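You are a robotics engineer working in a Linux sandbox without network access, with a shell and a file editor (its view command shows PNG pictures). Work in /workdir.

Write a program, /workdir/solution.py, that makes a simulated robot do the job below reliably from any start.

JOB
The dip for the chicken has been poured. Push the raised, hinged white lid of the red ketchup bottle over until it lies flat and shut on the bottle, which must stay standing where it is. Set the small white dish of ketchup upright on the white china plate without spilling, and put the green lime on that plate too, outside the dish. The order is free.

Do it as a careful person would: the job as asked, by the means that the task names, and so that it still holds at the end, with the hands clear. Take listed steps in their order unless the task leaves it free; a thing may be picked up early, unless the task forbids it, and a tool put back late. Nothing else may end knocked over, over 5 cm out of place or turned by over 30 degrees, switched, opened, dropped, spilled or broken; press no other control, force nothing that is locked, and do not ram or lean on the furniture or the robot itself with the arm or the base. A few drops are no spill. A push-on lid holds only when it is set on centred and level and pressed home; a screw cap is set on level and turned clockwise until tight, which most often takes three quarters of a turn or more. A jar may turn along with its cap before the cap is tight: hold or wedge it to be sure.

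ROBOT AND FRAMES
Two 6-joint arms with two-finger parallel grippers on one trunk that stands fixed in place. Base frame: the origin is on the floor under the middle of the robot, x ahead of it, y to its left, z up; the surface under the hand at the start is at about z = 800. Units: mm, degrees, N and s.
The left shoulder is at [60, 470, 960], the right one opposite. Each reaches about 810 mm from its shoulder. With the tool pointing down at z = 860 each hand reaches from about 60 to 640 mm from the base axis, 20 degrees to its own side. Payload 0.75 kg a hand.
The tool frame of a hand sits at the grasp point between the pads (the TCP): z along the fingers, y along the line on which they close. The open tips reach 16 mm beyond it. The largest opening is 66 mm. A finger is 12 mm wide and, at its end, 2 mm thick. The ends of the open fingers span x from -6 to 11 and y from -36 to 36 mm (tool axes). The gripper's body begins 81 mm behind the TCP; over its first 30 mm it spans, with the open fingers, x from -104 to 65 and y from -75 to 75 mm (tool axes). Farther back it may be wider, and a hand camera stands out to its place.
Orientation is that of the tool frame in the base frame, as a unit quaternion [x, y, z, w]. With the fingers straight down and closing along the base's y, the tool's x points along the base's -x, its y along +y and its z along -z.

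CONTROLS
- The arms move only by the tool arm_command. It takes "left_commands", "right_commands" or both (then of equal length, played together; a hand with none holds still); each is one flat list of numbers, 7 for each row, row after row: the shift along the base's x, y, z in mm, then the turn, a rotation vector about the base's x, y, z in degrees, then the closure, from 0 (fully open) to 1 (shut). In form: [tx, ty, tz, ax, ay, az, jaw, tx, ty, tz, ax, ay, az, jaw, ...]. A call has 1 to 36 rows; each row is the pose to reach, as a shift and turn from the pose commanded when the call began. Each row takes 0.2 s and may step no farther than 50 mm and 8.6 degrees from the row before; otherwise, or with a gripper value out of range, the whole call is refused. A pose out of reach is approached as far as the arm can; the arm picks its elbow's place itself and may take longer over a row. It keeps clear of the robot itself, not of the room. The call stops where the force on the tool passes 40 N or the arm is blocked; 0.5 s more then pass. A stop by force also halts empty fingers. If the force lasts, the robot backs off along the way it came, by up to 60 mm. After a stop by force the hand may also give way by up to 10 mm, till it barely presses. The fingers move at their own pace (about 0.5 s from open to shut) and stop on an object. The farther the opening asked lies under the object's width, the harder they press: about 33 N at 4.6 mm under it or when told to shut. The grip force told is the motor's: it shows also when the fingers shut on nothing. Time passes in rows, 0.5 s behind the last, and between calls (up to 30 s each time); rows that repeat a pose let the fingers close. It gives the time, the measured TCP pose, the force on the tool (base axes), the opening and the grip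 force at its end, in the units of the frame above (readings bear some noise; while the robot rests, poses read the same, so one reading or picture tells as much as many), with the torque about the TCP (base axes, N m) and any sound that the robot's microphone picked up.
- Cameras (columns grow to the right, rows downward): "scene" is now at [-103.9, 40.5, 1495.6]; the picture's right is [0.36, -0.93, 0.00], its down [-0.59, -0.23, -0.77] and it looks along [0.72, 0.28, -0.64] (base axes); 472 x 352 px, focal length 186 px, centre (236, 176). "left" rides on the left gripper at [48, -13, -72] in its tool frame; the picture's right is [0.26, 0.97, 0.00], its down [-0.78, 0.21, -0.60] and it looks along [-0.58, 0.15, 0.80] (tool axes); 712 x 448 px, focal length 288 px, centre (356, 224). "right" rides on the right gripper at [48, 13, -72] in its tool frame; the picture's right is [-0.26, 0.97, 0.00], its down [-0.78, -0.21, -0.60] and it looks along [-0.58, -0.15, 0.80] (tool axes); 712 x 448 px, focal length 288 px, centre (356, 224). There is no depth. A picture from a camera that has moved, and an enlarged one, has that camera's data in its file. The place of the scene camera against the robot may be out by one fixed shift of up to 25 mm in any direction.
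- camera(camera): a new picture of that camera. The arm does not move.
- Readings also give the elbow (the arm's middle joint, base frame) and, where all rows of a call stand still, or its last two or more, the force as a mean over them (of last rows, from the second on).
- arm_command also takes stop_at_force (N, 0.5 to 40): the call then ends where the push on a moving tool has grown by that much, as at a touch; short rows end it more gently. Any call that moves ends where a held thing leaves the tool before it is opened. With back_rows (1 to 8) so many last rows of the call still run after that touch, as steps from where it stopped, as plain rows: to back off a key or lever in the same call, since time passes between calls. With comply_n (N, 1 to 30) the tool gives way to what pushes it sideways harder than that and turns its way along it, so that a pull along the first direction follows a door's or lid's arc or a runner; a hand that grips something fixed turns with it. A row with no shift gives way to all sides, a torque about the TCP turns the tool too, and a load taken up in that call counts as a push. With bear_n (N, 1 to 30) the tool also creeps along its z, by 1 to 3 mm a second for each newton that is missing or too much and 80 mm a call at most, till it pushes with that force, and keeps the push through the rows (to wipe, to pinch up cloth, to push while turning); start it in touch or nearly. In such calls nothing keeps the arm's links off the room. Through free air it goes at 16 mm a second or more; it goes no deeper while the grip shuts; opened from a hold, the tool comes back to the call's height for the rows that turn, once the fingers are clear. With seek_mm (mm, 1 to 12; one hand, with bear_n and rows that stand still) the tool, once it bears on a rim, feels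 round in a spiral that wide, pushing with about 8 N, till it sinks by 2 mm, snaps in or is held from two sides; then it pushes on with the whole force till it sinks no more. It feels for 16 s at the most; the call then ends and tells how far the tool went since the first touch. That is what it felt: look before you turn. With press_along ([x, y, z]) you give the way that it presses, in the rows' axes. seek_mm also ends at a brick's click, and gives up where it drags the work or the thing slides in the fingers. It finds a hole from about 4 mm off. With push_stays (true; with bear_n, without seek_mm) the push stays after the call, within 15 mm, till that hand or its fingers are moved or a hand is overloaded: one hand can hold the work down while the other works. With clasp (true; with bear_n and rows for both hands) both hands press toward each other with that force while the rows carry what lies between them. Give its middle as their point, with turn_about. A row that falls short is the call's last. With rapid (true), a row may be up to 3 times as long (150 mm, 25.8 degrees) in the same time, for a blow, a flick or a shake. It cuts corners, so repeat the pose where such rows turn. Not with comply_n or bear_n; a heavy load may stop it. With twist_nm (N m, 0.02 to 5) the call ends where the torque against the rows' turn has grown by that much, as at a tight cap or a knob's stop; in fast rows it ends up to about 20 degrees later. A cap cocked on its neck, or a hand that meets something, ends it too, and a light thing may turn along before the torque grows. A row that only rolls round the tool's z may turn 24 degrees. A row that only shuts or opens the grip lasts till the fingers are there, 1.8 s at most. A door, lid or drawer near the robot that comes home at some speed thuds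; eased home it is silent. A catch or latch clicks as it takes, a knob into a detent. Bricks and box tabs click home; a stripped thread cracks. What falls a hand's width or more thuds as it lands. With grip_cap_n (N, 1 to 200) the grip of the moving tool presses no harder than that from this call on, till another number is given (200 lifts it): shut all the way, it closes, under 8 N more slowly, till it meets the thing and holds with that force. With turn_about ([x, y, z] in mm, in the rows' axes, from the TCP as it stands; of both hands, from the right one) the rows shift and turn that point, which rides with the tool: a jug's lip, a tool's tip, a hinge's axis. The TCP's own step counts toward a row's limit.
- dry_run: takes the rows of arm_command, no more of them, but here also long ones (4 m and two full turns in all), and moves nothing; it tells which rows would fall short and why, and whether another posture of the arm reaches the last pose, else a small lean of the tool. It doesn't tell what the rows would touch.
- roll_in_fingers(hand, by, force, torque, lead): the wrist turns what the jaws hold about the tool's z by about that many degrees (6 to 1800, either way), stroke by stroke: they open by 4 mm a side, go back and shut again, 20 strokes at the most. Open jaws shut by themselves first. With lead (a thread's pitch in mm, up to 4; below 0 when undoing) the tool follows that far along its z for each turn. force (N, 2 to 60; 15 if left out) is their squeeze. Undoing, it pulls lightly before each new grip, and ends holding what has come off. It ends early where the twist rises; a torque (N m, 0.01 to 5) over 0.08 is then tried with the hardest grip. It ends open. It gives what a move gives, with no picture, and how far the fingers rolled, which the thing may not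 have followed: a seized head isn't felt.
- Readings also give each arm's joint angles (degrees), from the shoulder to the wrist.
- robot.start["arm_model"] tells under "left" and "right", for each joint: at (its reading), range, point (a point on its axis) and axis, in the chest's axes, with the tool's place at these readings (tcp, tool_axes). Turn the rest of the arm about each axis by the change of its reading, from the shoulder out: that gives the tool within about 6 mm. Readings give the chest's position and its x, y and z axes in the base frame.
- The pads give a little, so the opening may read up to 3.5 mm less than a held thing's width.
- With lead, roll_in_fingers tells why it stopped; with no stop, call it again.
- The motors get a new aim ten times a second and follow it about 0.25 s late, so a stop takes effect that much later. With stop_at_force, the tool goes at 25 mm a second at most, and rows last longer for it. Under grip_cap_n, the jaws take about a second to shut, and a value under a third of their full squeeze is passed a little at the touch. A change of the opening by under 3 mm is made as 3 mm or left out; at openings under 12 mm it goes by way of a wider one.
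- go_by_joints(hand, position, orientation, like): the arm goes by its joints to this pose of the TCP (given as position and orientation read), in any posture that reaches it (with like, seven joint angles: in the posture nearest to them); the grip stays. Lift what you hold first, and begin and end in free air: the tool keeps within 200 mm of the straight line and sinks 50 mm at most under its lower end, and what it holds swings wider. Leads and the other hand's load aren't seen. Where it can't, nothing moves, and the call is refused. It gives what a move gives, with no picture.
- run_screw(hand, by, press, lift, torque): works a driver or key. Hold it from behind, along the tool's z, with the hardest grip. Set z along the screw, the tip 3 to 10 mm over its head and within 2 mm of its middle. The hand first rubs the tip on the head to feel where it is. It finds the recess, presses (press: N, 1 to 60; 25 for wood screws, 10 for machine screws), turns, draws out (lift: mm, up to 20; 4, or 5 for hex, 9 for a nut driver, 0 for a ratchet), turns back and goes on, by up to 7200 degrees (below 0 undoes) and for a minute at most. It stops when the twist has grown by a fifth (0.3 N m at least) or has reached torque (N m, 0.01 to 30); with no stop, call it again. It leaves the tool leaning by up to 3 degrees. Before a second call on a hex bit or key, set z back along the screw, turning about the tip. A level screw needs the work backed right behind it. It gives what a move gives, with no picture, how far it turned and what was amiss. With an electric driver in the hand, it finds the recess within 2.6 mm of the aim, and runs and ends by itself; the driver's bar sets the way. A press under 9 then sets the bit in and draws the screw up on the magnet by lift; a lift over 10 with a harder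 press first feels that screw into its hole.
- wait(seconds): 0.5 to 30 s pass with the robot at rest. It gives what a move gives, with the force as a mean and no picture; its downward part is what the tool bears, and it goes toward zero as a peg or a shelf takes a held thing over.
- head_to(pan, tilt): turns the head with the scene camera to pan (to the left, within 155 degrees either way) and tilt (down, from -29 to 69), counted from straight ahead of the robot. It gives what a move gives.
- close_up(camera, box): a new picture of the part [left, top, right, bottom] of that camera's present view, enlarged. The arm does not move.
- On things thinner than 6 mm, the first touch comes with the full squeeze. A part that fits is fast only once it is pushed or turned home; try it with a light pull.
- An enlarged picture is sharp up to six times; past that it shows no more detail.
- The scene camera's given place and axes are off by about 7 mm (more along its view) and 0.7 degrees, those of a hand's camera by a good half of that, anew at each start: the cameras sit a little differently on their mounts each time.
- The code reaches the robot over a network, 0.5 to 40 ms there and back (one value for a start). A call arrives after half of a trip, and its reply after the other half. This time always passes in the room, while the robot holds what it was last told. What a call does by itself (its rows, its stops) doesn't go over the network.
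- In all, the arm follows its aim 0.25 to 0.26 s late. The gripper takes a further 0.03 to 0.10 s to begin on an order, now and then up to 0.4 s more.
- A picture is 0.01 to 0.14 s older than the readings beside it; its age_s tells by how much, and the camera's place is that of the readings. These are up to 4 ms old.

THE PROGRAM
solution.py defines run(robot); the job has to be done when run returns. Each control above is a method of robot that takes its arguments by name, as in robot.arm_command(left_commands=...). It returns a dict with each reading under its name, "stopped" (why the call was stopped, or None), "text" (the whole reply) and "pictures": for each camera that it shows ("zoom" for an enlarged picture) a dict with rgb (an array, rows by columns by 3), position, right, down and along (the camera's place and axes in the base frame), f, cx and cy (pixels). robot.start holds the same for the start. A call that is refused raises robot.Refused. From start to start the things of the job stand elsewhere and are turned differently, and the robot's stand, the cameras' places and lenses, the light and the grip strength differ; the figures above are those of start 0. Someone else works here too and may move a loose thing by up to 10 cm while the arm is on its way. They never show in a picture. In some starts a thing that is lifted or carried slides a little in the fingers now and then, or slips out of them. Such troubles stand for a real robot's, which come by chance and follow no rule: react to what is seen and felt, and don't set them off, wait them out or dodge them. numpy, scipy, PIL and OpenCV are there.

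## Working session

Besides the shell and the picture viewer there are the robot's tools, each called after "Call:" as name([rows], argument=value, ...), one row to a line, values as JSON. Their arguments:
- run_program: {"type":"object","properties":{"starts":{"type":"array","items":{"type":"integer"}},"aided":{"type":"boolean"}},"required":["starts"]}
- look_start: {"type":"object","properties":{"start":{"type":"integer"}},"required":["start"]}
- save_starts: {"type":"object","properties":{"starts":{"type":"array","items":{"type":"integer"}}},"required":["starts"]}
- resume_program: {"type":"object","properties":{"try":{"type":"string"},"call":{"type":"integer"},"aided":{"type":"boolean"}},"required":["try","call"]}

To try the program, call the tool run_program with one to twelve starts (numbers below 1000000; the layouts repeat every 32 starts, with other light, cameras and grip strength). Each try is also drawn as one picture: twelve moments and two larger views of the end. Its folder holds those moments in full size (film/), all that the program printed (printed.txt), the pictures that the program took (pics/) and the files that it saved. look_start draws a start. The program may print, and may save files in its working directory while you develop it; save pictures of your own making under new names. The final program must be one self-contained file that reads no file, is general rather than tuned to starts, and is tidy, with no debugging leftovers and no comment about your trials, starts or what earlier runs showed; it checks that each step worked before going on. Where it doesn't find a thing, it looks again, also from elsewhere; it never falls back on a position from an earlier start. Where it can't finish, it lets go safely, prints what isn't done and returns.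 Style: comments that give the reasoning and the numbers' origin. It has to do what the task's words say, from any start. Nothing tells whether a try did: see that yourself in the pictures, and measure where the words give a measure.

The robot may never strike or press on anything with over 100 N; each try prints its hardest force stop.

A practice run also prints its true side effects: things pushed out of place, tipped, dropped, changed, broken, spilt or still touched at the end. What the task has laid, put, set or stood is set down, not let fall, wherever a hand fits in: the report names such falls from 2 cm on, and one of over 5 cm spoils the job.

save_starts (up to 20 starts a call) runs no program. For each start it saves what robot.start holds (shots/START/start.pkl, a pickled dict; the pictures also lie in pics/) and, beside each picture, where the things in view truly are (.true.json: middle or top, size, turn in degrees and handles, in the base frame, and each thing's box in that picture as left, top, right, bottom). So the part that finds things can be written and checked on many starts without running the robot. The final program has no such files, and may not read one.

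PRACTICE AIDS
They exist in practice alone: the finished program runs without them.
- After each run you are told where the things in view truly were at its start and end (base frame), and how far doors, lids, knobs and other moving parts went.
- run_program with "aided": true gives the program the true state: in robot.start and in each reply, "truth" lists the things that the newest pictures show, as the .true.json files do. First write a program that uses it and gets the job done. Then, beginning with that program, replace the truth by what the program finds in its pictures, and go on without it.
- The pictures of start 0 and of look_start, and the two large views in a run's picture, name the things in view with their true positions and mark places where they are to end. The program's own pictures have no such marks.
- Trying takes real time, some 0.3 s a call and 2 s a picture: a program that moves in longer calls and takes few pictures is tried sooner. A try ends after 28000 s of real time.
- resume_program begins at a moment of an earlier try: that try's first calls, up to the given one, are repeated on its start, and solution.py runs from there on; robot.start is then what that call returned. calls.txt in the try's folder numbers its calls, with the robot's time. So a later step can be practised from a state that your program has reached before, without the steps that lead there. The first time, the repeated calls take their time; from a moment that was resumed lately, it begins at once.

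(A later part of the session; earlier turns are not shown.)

View /tmp/m_scene.png

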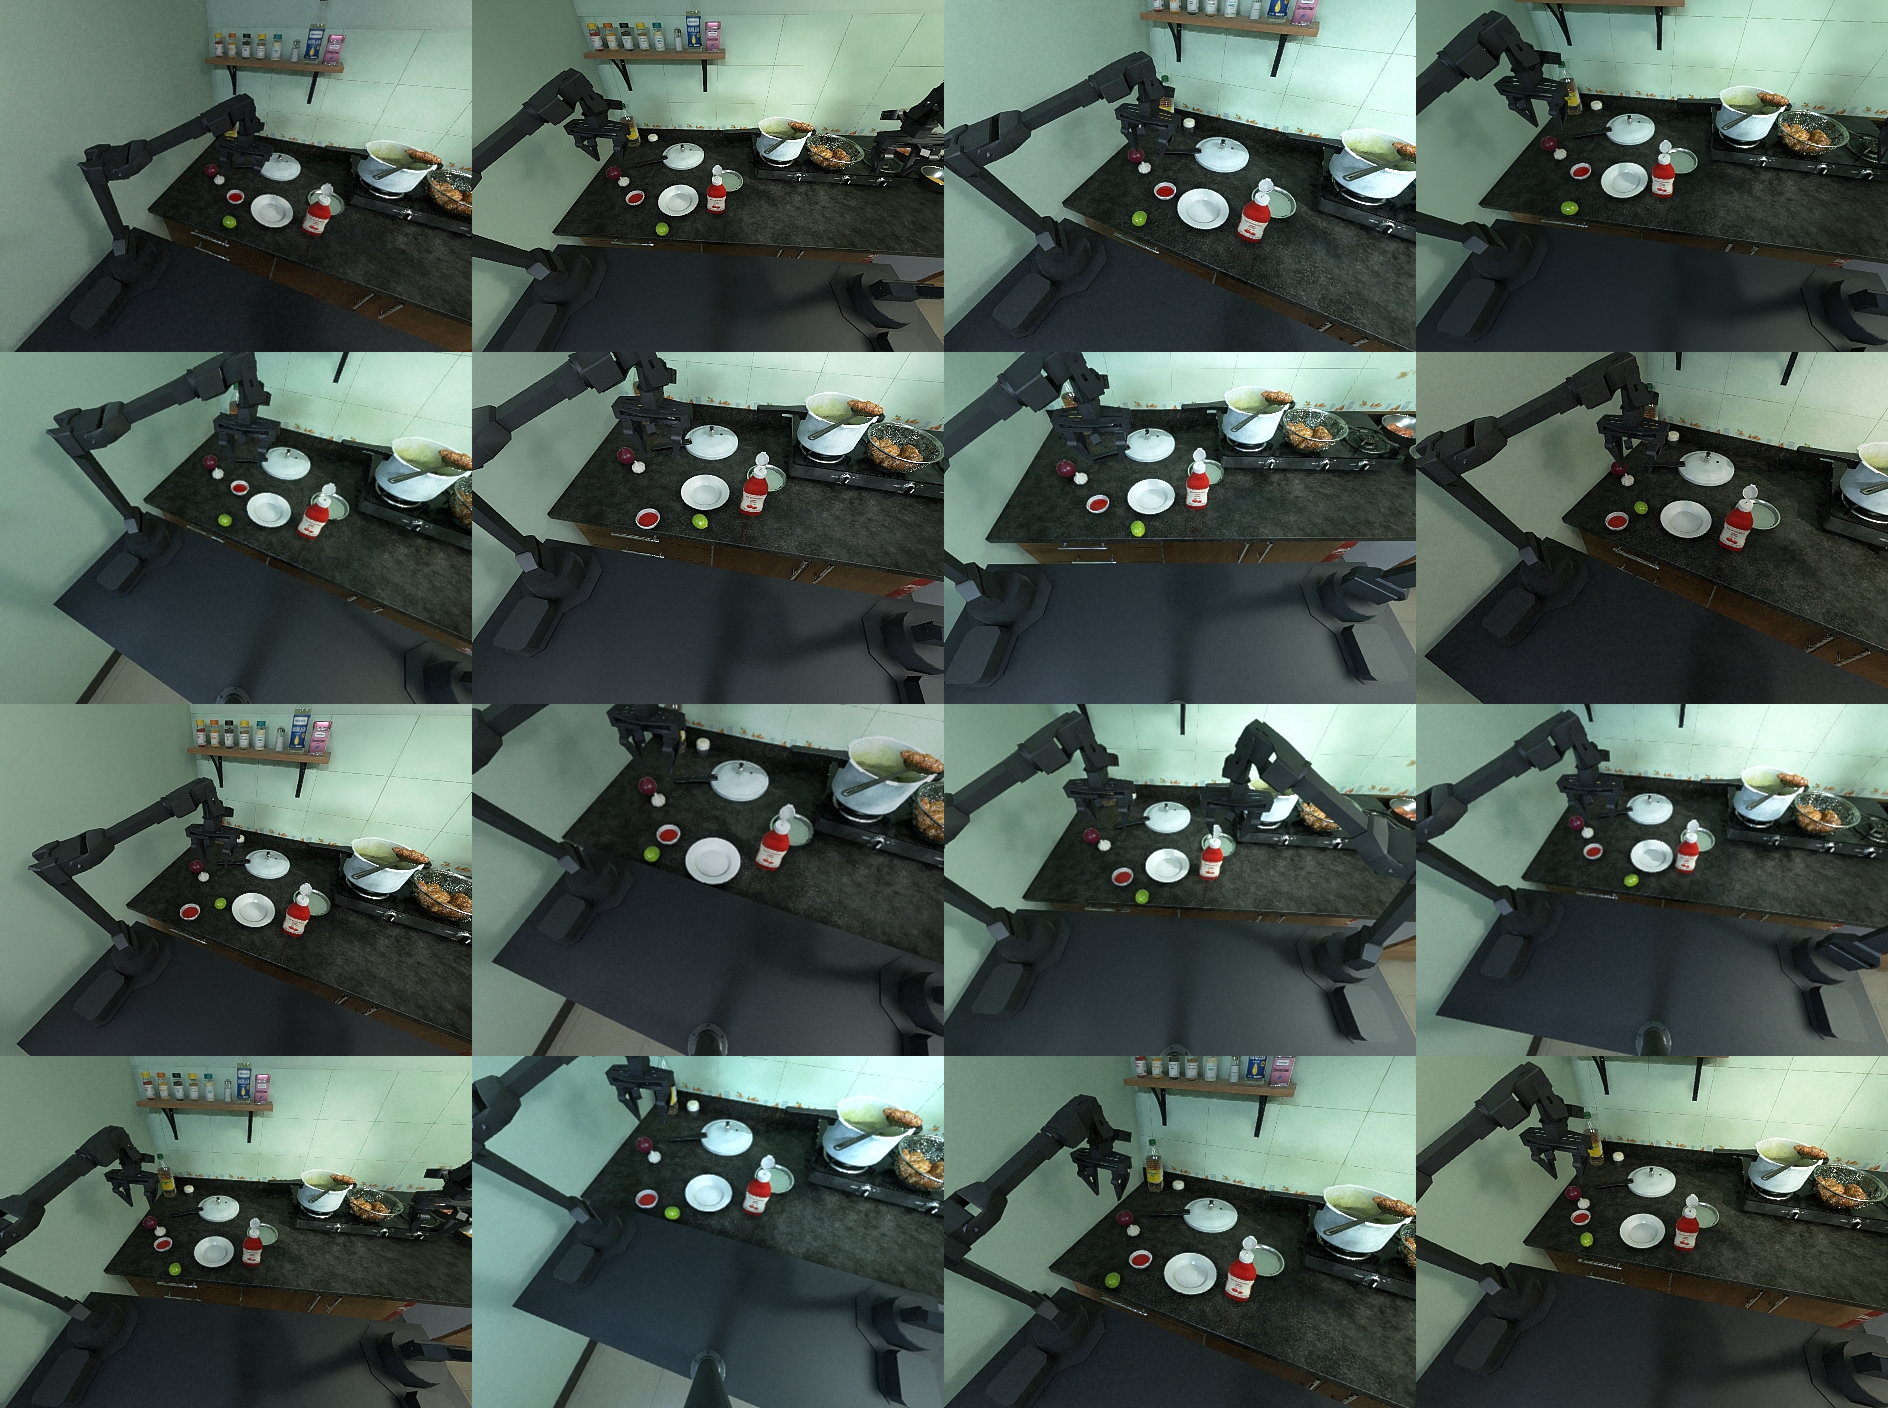

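View /tmp/m_left.png

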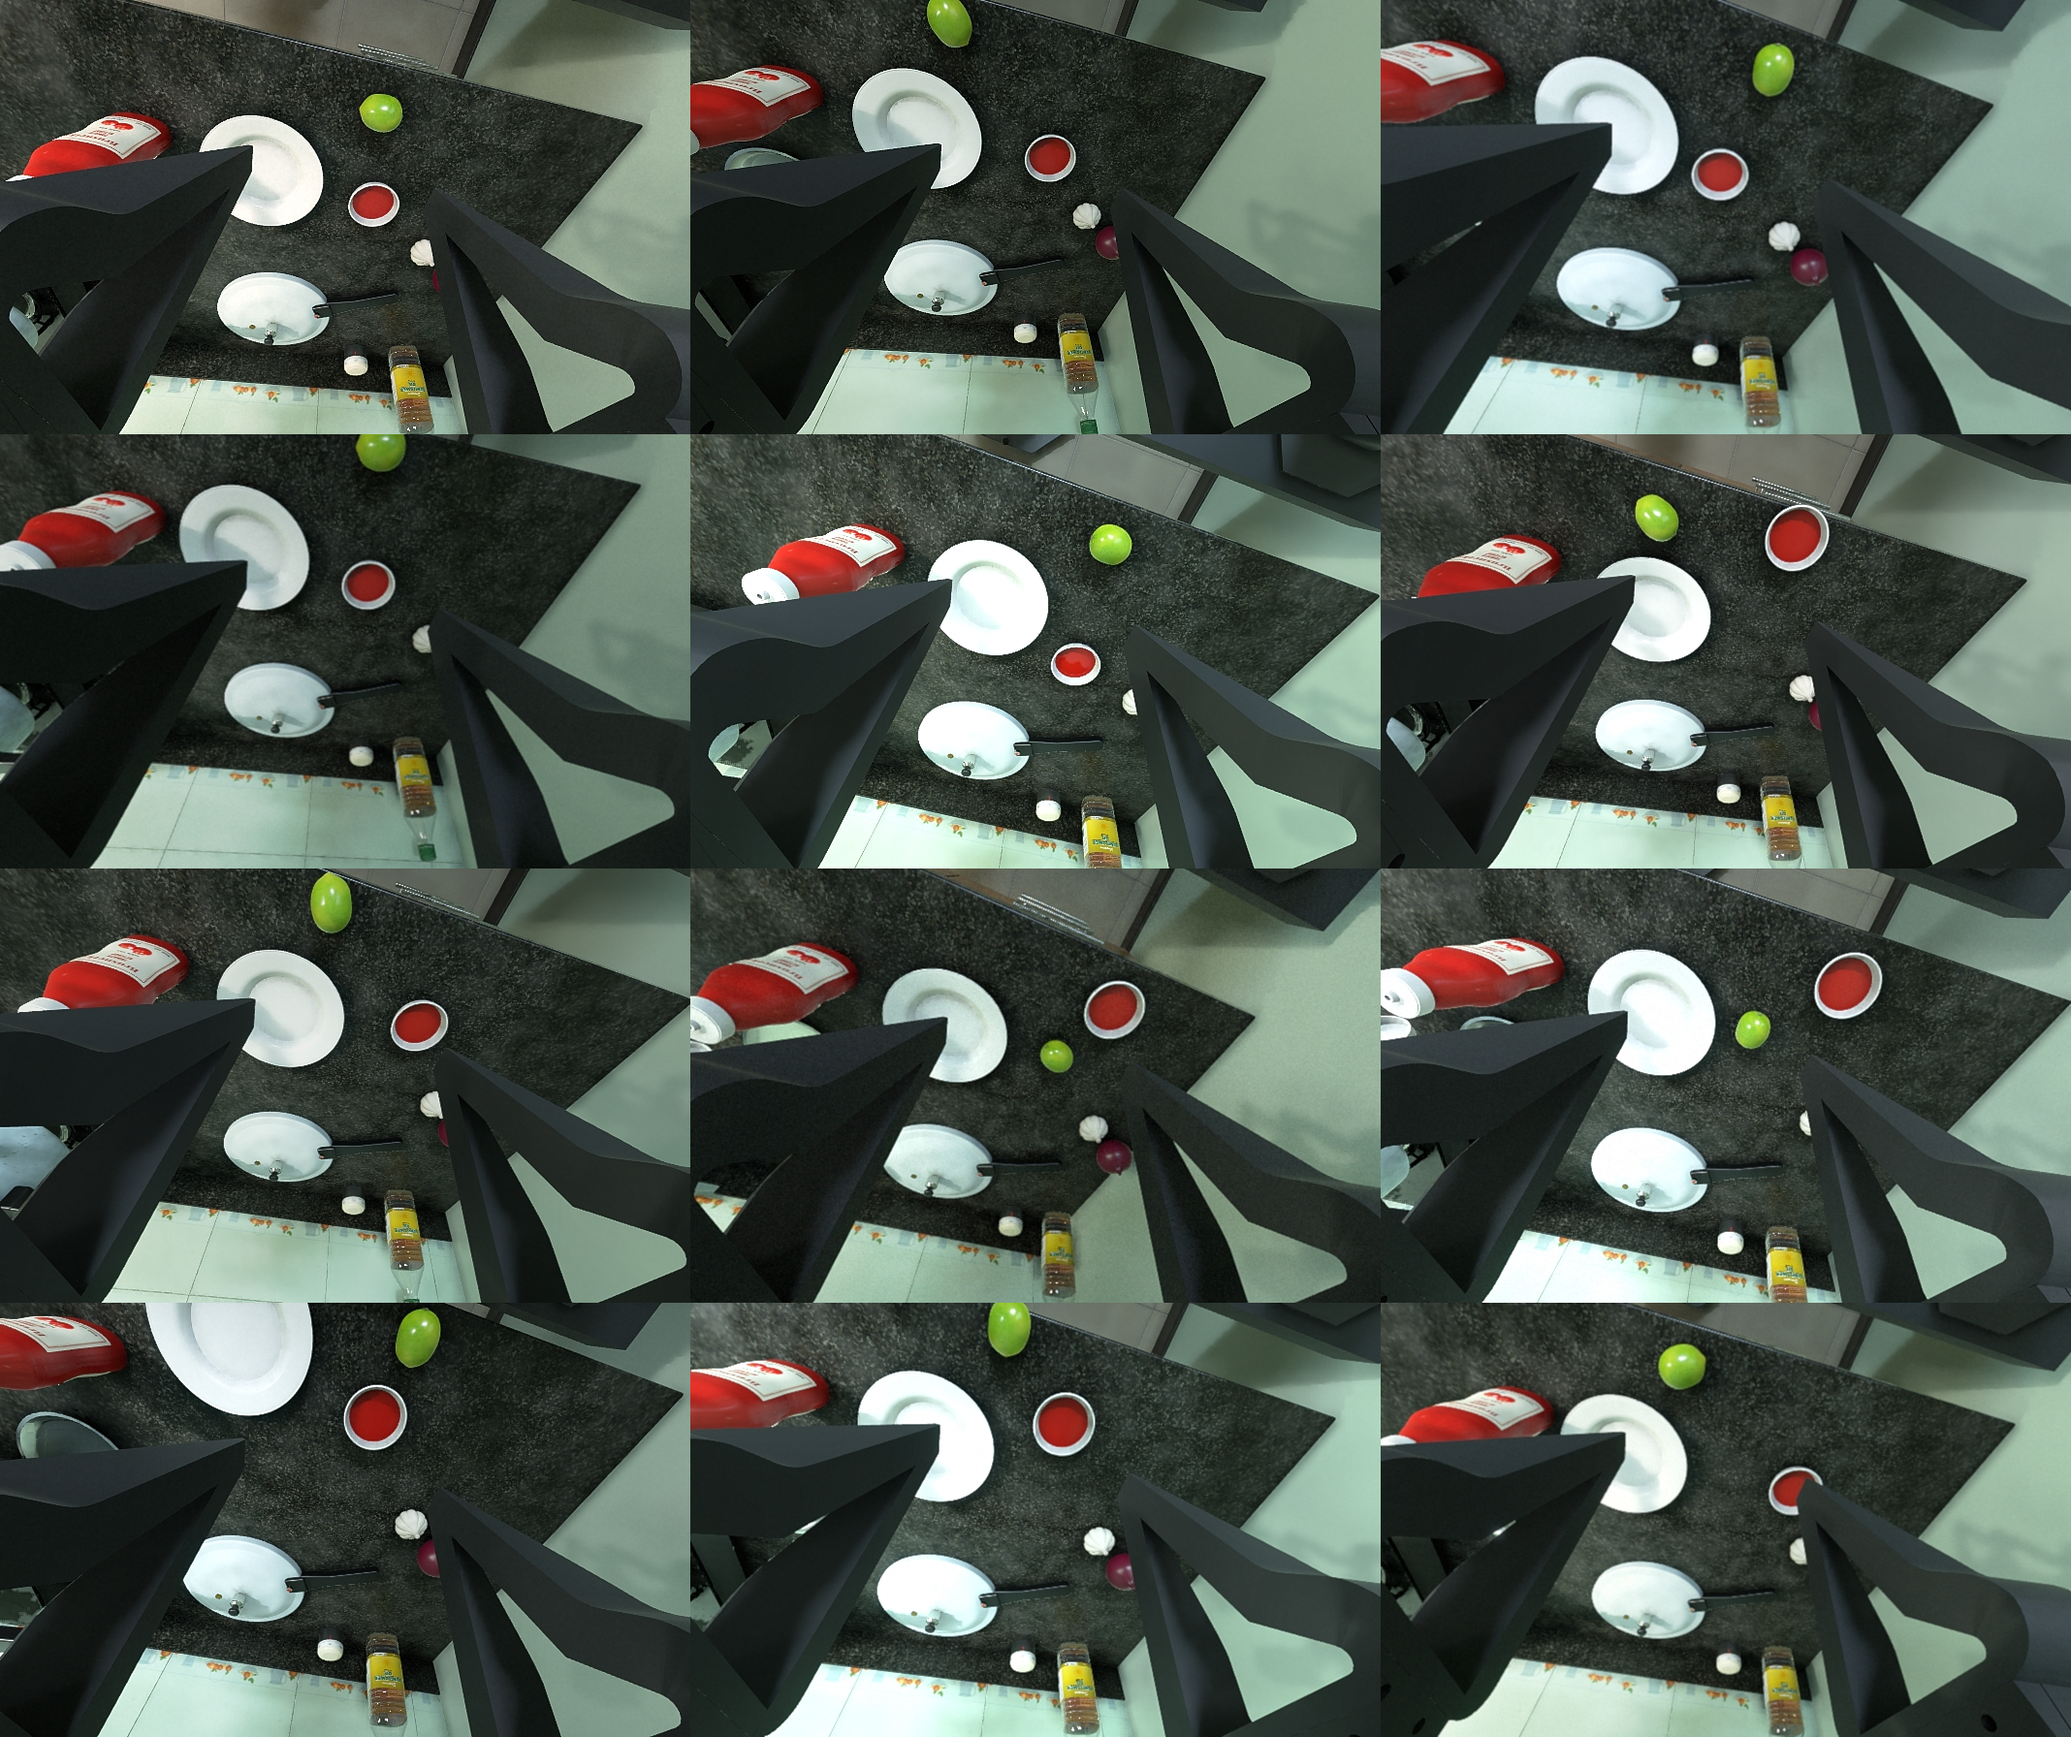

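```bash
cd /workdir; cat > solution.py <<'E'
import numpy as np, time
from scipy.spatial.transform import Rotation as Rot
def box(p, pt, r):
    d=np.array(pt)-p['position']; z=d@p['along']
    u=p['cx']+p['f']*(d@p['right'])/z; v=p['cy']+p['f']*(d@p['down'])/z; s=p['f']*r/z
    return [int(u-s),int(v-s),int(u+s),int(v+s)]
def run(robot):
    s=robot.start
    T={t['name']:t for t in s['truth']}
    print(T.keys())
    p=s['pictures']['scene']
    r=robot.close_up(camera='scene',box=box(p,T['tomato ketchup bottle flip lid']['pivot'],90))
    print(r['text']); print({k:v for k,v in r['pictures']['zoom'].items() if k!='rgb'}, r['pictures']['zoom']['rgb'].shape)
    r=robot.close_up(camera='scene',box=box(p,T['serving plate']['centre'],130))
    r=robot.close_up(camera='scene',box=box(p,T['dip dish']['centre'],90))
    pos=np.array(s['left_position']); R=Rot.from_quat(s['left_orientation'])
    def go(P,Q,j=0):
        nonlocal pos,R
        d=np.array(P,float)-pos; w=(Q*R.inv()).as_rotvec(degrees=True)
        n=int(max(np.linalg.norm(d)/30,np.linalg.norm(w)/7))+1
        rows=[]
        for i in range(1,n+1): rows+=list(d*i/n)+list(w*i/n)+[j]
        rows+=rows[-7:]
        t=time.time()
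        r=robot.arm_command(left_commands=[float(x) for x in rows])
        pos=np.array(P,float);R=Q
        print('GO',P,Q.as_quat().round(3),time.time()-t,r['text'],r['pictures'].keys())
        return r
    D=Rot.from_quat([0,1,0,0])
    d=np.array(T['dip dish']['centre'])
    go([d[0]-40,d[1],920],D); robot.camera(camera='left')
    go([d[0]-120,d[1],870],Rot.from_euler('y',-35,degrees=True)*D); robot.camera(camera='left')
    d=np.array(T['serving plate']['centre'])
    go([d[0]-60,d[1]+20,930],D); robot.camera(camera='left')
    go([d[0]-170,d[1]+20,870],Rot.from_euler('y',-35,degrees=True)*D); robot.camera(camera='left')
    go([d[0]-170,d[1]+20,1100],D)
    d=np.array(T['tomato ketchup bottle']['centre'])
    go([d[0]-40,d[1],1080],D); robot.camera(camera='left')
    go([d[0]-80,d[1],1040],Rot.from_euler('y',-35,degrees=True)*D); robot.camera(camera='left')
    go([d[0]-80,d[1]+80,1080],D)
    go([d[0],d[1]+80,1030],Rot.from_euler('z',-75,degrees=True)*Rot.from_euler('y',-35,degrees=True)*D); robot.camera(camera='left')
E
```

```text
(no output)
```

Call:
run_program(starts=[0], aided=true)

```text
start 0: the program ran to its end; ended at 20 s after 19 calls; force stops 0; side effects: none; picture: runs/004_start0/film.png
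truly, at the start (base frame, mm): tomato ketchup bottle flip lid middle [481.0, -88.0, 1014.0], turned to 110.0 degrees (shut 0.0, open 150.0); dip dish middle [495.0, 276.0, 815.0], turned -70.0 degrees; serving plate middle [480.0, 92.0, 812.0], turned -90.0 degrees; lime middle [349.0, 246.0, 823.0], turned 93.0 degrees; tomato ketchup bottle middle [450.0, -88.0, 898.0], turned -90.0 degrees; fried drumstick middle [665.0, -612.0, 936.0], turned -90.0 degrees; middle burner knob middle [617.0, -680.0, 858.0], turned to -0.0 degrees (shut 0.0, open 170.0)
truly, at the end (base frame, mm): tomato ketchup bottle flip lid middle [481.0, -88.0, 1014.0], turned to 110.0 degrees (shut 0.0, open 150.0); dip dish middle [495.0, 276.0, 815.0], turned -70.0 degrees; serving plate middle [480.0, 92.0, 812.0], turned -90.0 degrees; lime middle [349.0, 246.0, 823.0], turned 93.0 degrees; tomato ketchup bottle middle [450.0, -88.0, 898.0], turned -90.0 degrees; garlic bulb middle [590.0, 407.0, 826.0], turned -90.0 degrees; fried drumstick middle [665.0, -612.0, 936.0], turned -90.0 degrees; middle burner knob middle [617.0, -680.0, 858.0], turned to -0.0 degrees (shut 0.0, open 170.0); raw chicken plate middle [635.0, -143.0, 809.0], turned -90.0 degrees
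truly, parts that move: tomato ketchup bottle flip lid turns from 0 (shut) to 150 (open) degrees: 110 at the start, 110 to 110 on the way, 110 at the end; middle burner knob turns from 0 (shut) to 170 (open) degrees: -0 at the start, -0 to -0 on the way, -0 at the end; top left unit drawer slides from 0 (shut) to 595 (open) mm: 0 at the start, 0 to 0 on the way, 0 at the end; second left unit drawer slides from 0 (shut) to 595 (open) mm: 0 at the start, 0 to 0 on the way, 0 at the end
, 0.015, 0.298]
left_ft_force: [6.6, -19.4, 5.7]
left_moment: [0.33, 0.17, 0.24]
left_width: 66.0
left_grasp_force: 0.1
left_joint angles: [73.4, 17.4, 0.0, 77.2, -34.3, 78.1, 77.6]
left_elbow: [102.1, 328.9, 1228.0]
right_position: [281.0, -624.1, 1134.0]
right_orientation: [0.001, 1.0, 0.008, -0.011]
right_ft_force: [-1.7, 1.4, -0.8]
right_moment: [-0.09, 0.0, -0.02]
right_width: 66.0
right_grasp_force: 0.0
right_joint angles: [-34.9, -14.5, 0.0, 91.3, -0.1, 104.8, -34.8]
right_elbow: [45.9, -460.0, 1264.9]
left joints allow a turn about the tool's z of: [250.0, -90.0]
chest position: [0.1, 0.1, 960.0]
chest axes: [[1.0, 0.0, 0.0], [0.0, 1.0, 0.0], [0.0, 0.0, 1.0]]
head pan, tilt: [21.4, 39.7] dict_keys([])
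GO [np.float64(370.0), np.float64(-8.0), 1080] [0. 1. 0. 0.] 2.8342134952545166 clock: 16.8
left_position: [301.4, 126.2, 1082.2]
left_orientation: [-0.001, 1.0, 0.01, -0.004]
left_ft_force: [-1.9, 1.5, -8.4]
left_moment: [-0.28, -0.36, 0.06]
left_width: 66.0
left_grasp_force: 0.1
left_joint angles: [55.1, 13.4, 0.0, 68.2, -0.2, 99.6, 55.1]
left_elbow: [133.1, 365.9, 1238.0]
right_position: [281.0, -624.1, 1134.0]
right_orientation: [0.001, 1.0, 0.008, -0.011]
right_ft_force: [-1.3, 0.8, -1.3]
right_moment: [-0.05, -0.01, -0.04]
right_width: 66.0
right_grasp_force: 0.1
right_joint angles: [-34.9, -14.5, 0.0, 91.3, -0.1, 104.8, -34.8]
right_elbow: [45.9, -460.0, 1264.9]
left joints allow a turn about the tool's z of: [230.0, -120.0]
chest position: [0.1, 0.1, 960.0]
chest axes: [[1.0, 0.0, 0.0], [0.0, 1.0, 0.0], [0.0, 0.0, 1.0]]
head pan, tilt: [21.4, 39.7] dict_keys([])
GO [np.float64(450.0), np.float64(-8.0), 1030] [ 0.581  0.757 -0.183  0.239] 3.287684917449951 clock: 19.9
left_position: [380.4, 129.4, 1044.5]
left_orientation: [0.583, 0.755, -0.192, 0.231]
left_ft_force: [4.1, -3.5, 6.2]
left_moment: [0.26, 0.23, -0.16]
left_width: 66.0
left_grasp_force: 0.1
left_joint angles: [37.8, 3.5, 0.0, 95.7, 26.2, 55.6, -47.7]
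left_elbow: [121.0, 421.9, 1256.0]
right_position: [281.0, -624.1, 1134.1]
right_orientation: [0.001, 1.0, 0.008, -0.011]
right_ft_force: [-0.5, 0.6, -1.4]
right_moment: [-0.02, -0.03, -0.03]
right_width: 66.0
right_grasp_force: 0.0
right_joint angles: [-34.9, -14.4, 0.0, 91.3, -0.1, 104.8, -34.8]
right_elbow: [45.9, -460.0, 1264.9]
left joints allow a turn about the tool's z of: [120.0, -220.0]
chest position: [0.1, 0.1, 960.0]
chest axes: [[1.0, 0.0, 0.0], [0.0, 1.0, 0.0], [0.0, 0.0, 1.0]]
head pan, tilt: [21.4, 39.7] dict_keys([])
```

```bash
cd /workdir/runs/004_start0; ls . pics film; cat calls.txt | cut -c1-200; grep -v -E '^(right|chest|head)' printed.txt | cut -c1-600
```

```text
.:
calls.txt
film
film.png
pics
printed.txt
solution.py

film:
00_0s.png
01_0s.png
02_7s.png
03_7s.png
04_7s.png
05_13s.png
06_13s.png
07_20s.png
08_20s.png
09_20s.png
10_20s.png
11_20s.png

pics:
000_left.json
000_left.png
000_right.json
000_right.png
000_scene.json
000_scene.png
001_zoom.json
001_zoom.png
002_zoom.json
002_zoom.png
003_zoom.json
003_zoom.png
005_left.json
005_left.png
007_left.json
007_left.png
010_left.json
010_left.png
012_left.json
012_left.png
016_left.json
016_left.png
018_left.json
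018_left.png
022_left.json
022_left.png
1 0.1 s close_up
2 0.1 s close_up
3 0.1 s close_up
4 2.9 s arm_command
5 2.9 s camera
6 4.9 s arm_command
7 4.9 s camera
8 7.1 s arm_command
9 7.1 s camera
10 9.0 s arm_command
11 9.1 s camera
12 11.4 s arm_command
13 12.7 s arm_command
14 12.7 s camera
15 14.8 s arm_command
16 14.8 s camera
17 16.8 s arm_command
18 19.9 s arm_command
19 19.9 s camera
dict_keys(['tomato ketchup bottle flip lid', 'dip dish', 'serving plate', 'lime', 'tomato ketchup bottle', 'fried drumstick', 'middle burner knob'])
7.33 times; it has an f, cx and cy of its own
{'position': array([-103.9,   40.5, 1495.6]), 'right': array([ 0.3649, -0.9311,  0.    ]), 'down': array([-0.5944, -0.2329, -0.7697]), 'along': array([ 0.7166,  0.2809, -0.6384]), 'f': 1361.7, 'cx': -409.3, 'cy': 36.7, 'age_s': 0.048} (352, 472, 3)
GO [np.float64(455.0), np.float64(276.0), 920] [0. 1. 0. 0.] 5.330956935882568 clock: 2.9
left_position: [452.9, 277.1, 925.2]
left_orientation: [0.002, 1.0, -0.005, 0.005]
left_ft_force: [3.4, -2.8, 6.1]
left_moment: [0.21, 0.39, 0.01]
left_width: 66.0
left_grasp_force: 0.0
left_joint angles: [26.0, 18.7, 0.0, 90.8, 0.3, 69.8, 25.7]
left_elbow: [196.9, 403.0, 1225.1]
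left joints allow a turn about the tool's z of: [200.0, -150.0]
GO [np.float64(375.0), np.float64(276.0), 870] [0.    0.954 0.    0.301] 4.150980710983276 clock: 4.9
left_position: [372.0, 279.8, 867.7]
left_orientation: [0.002, 0.955, 0.005, 0.296]
left_ft_force: [9.2, -9.0, -4.5]
left_moment: [0.32, 0.03, 0.3]
left_width: 66.0
left_grasp_force: 0.0
left_joint angles: [44.0, 3.3, 0.0, 135.0, -58.0, 28.1, 92.8]
left_elbow: [115.0, 417.1, 1256.0]
left joints allow a turn about the tool's z of: [270.0, -80.0]
GO [np.float64(420.0), np.float64(112.0), 930] [0. 1. 0. 0.] 2.9857542514801025 clock: 7.1
left_position: [416.8, 116.4, 928.9]
left_orientation: [0.0, 1.0, -0.002, 0.003]
left_ft_force: [-15.1, 14.5, -4.3]
left_moment: [-0.2, -0.32, -0.01]
left_width: 66.0
left_grasp_force: 0.0
left_joint angles: [44.8, 31.2, 0.0, 69.7, -0.1, 78.7, 44.7]
left_elbow: [207.0, 324.9, 1186.2]
left joints allow a turn about the tool's z of: [220.0, -130.0]
GO [np.float64(310.0), np.float64(112.0), 870] [0.    0.954 0.    0.301] 3.192854642868042 clock: 9.0
left_position: [308.2, 117.4, 862.2]
left_orientation: [0.005, 0.954, 0.01, 0.3]
left_ft_force: [5.6, -14.0, -4.3]
left_moment: [0.29, -0.02, 0.26]
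left_width: 66.0
left_grasp_force: 0.2
left_joint angles: [69.4, 19.2, 0.0, 112.1, -47.6, 47.0, 101.6]
left_elbow: [115.1, 325.1, 1224.0]
left joints allow a turn about the tool's z of: [270.0, -70.0]
GO [np.float64(310.0), np.float64(112.0), 1100] [0. 1. 0. 0.] 2.5575942993164062 clock: 11.4
left_position: [307.1, 113.7, 1100.1]
left_orientation: [0.001, 1.0, -0.002, 0.003]
left_ft_force: [-12.3, 15.6, -12.5]
left_moment: [-0.32, -0.29, 0.04]
left_width: 66.0
left_grasp_force: 0.0
left_joint angles: [55.3, 16.1, 0.0, 60.8, -0.1, 102.8, 55.1]
left_elbow: [140.0, 354.8, 1232.1]
left joints allow a turn about the tool's z of: [230.0, -120.0]
GO [np.float64(410.0), np.float64(-88.0), 1080] [0. 1. 0. 0.] 1.7420129776000977 clock: 12.7
left_position: [342.2, 50.2, 1093.6]
left_orientation: [0.001, 1.0, -0.002, 0.002]
left_ft_force: [-7.2, 12.8, -5.9]
left_moment: [-0.34, -0.21, -0.02]
left_width: 66.0
left_grasp_force: 0.0
left_joint angles: [56.1, 42.8, 0.0, 16.3, 0.0, 120.7, 55.9]
left_elbow: [198.3, 264.1, 1138.9]
left hand out of reach, approached as far as the arm can: row 3 (row 3: joint 5 at its end (1 is at the shoulder); short by 12.0 mm and 0.0 degrees)
left joints allow a turn about the tool's z of: [230.0, -110.0]
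GO [np.float64(370.0), np.float64(-88.0), 1040] [0.    0.954 0.    0.301] 2.798027515411377 clock: 14.8
left_position: [301.3, 47.9, 1039.9]
left_orientation: [0.006, 0.954, 0.015, 0.298]
left_ft_force: [6.6, -19.4, 5.7]
left_moment: [0.33, 0.17, 0.24]
left_width: 66.0
left_grasp_force: 0.1
left_joint angles: [73.4, 17.4, 0.0, 77.2, -34.3, 78.1, 77.6]
left_elbow: [102.1, 328.9, 1228.0]
left joints allow a turn about the tool's z of: [250.0, -90.0]
GO [np.float64(370.0), np.float64(-8.0), 1080] [0. 1. 0. 0.] 2.8342134952545166 clock: 16.8
left_position: [301.4, 126.2, 1082.2]
left_orientation: [-0.001, 1.0, 0.01, -0.004]
left_ft_force: [-1.9, 1.5, -8.4]
left_moment: [-0.28, -0.36, 0.06]
left_width: 66.0
left_grasp_force: 0.1
left_joint angles: [55.1, 13.4, 0.0, 68.2, -0.2, 99.6, 55.1]
left_elbow: [133.1, 365.9, 1238.0]
left joints allow a turn about the tool's z of: [230.0, -120.0]
GO [np.float64(450.0), np.float64(-8.0), 1030] [ 0.581  0.757 -0.183  0.239] 3.287684917449951 clock: 19.9
left_position: [380.4, 129.4, 1044.5]
left_orientation: [0.583, 0.755, -0.192, 0.231]
left_ft_force: [4.1, -3.5, 6.2]
left_moment: [0.26, 0.23, -0.16]
left_width: 66.0
left_grasp_force: 0.1
left_joint angles: [37.8, 3.5, 0.0, 95.7, 26.2, 55.6, -47.7]
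left_elbow: [121.0, 421.9, 1256.0]
left joints allow a turn about the tool's z of: [120.0, -220.0]
```

View /workdir/runs/004_start0/film.png

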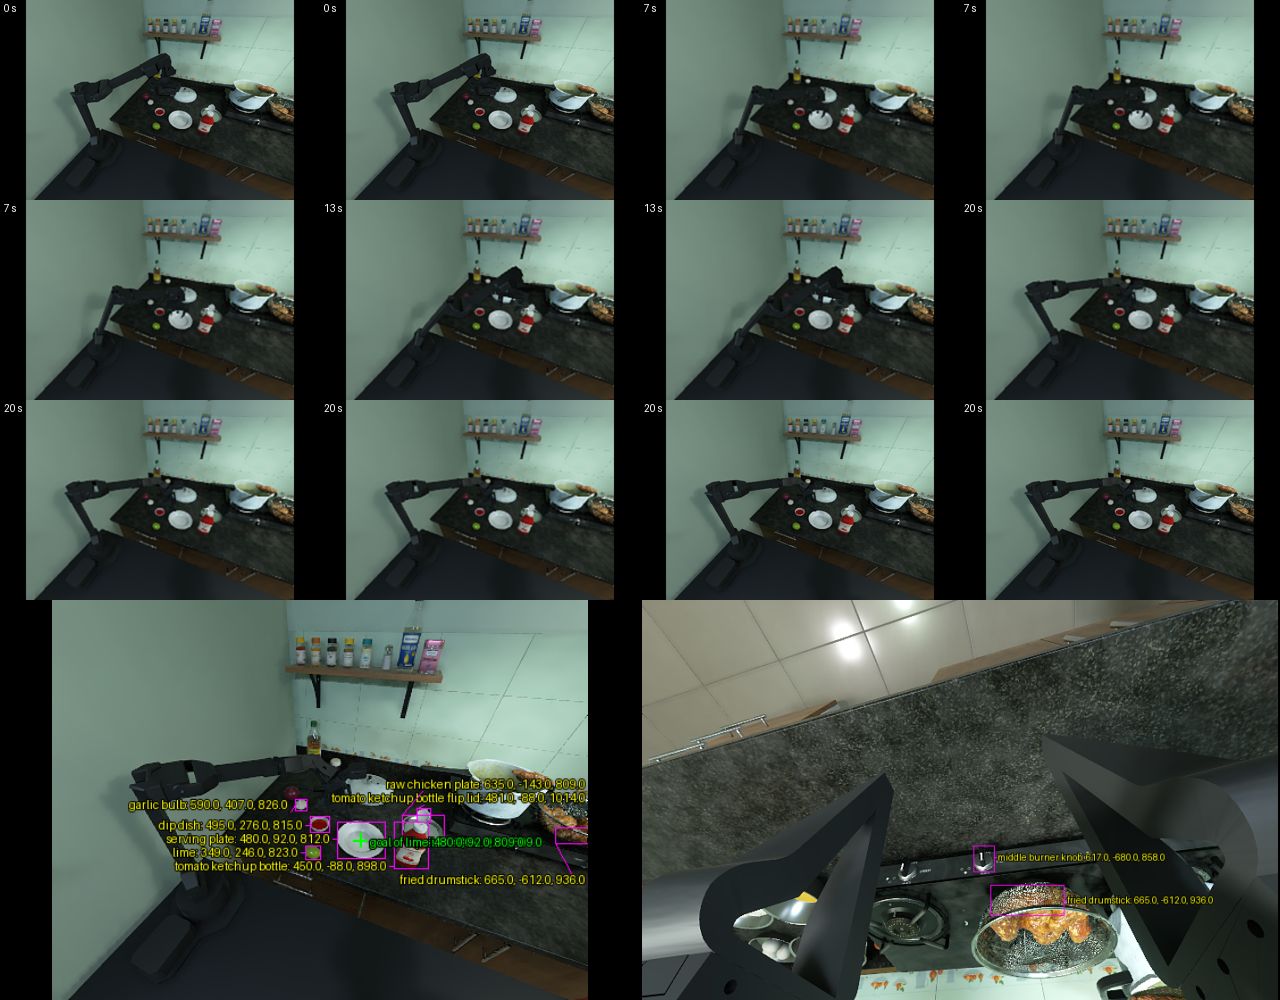

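```bash
cd /workdir; cat > mm.py <<'E'
import sys,numpy as np
from PIL import Image, ImageDraw
# usage: mm.py ncols scale files...
n=int(sys.argv[1]); sc=float(sys.argv[2]); fs=sys.argv[3:]
ims=[Image.open(f).convert('RGB') for f in fs]
ims=[i.resize((int(i.width*sc),int(i.height*sc)),Image.LANCZOS) for i in ims]
w=max(i.width for i in ims); h=max(i.height for i in ims)
M=Image.new('RGB',(w*n,h*((len(ims)+n-1)//n)))
for k,(i,f) in enumerate(zip(ims,fs)):
    ImageDraw.Draw(i).text((2,2),'/'.join(f.split('/')[-3::2]),fill=(255,255,0))
    M.paste(i,(k%n*w,k//n*h))
M.save('/tmp/m.png')
E
python3 mm.py 3 1 runs/004_start0/pics/00[123]_zoom.png; cp /tmp/m.png /tmp/m1.png;  python3 mm.py 2 1 runs/004_start0/pics/0{05,07,10,12,18,22}_left.png
```

```text
(no output)
```

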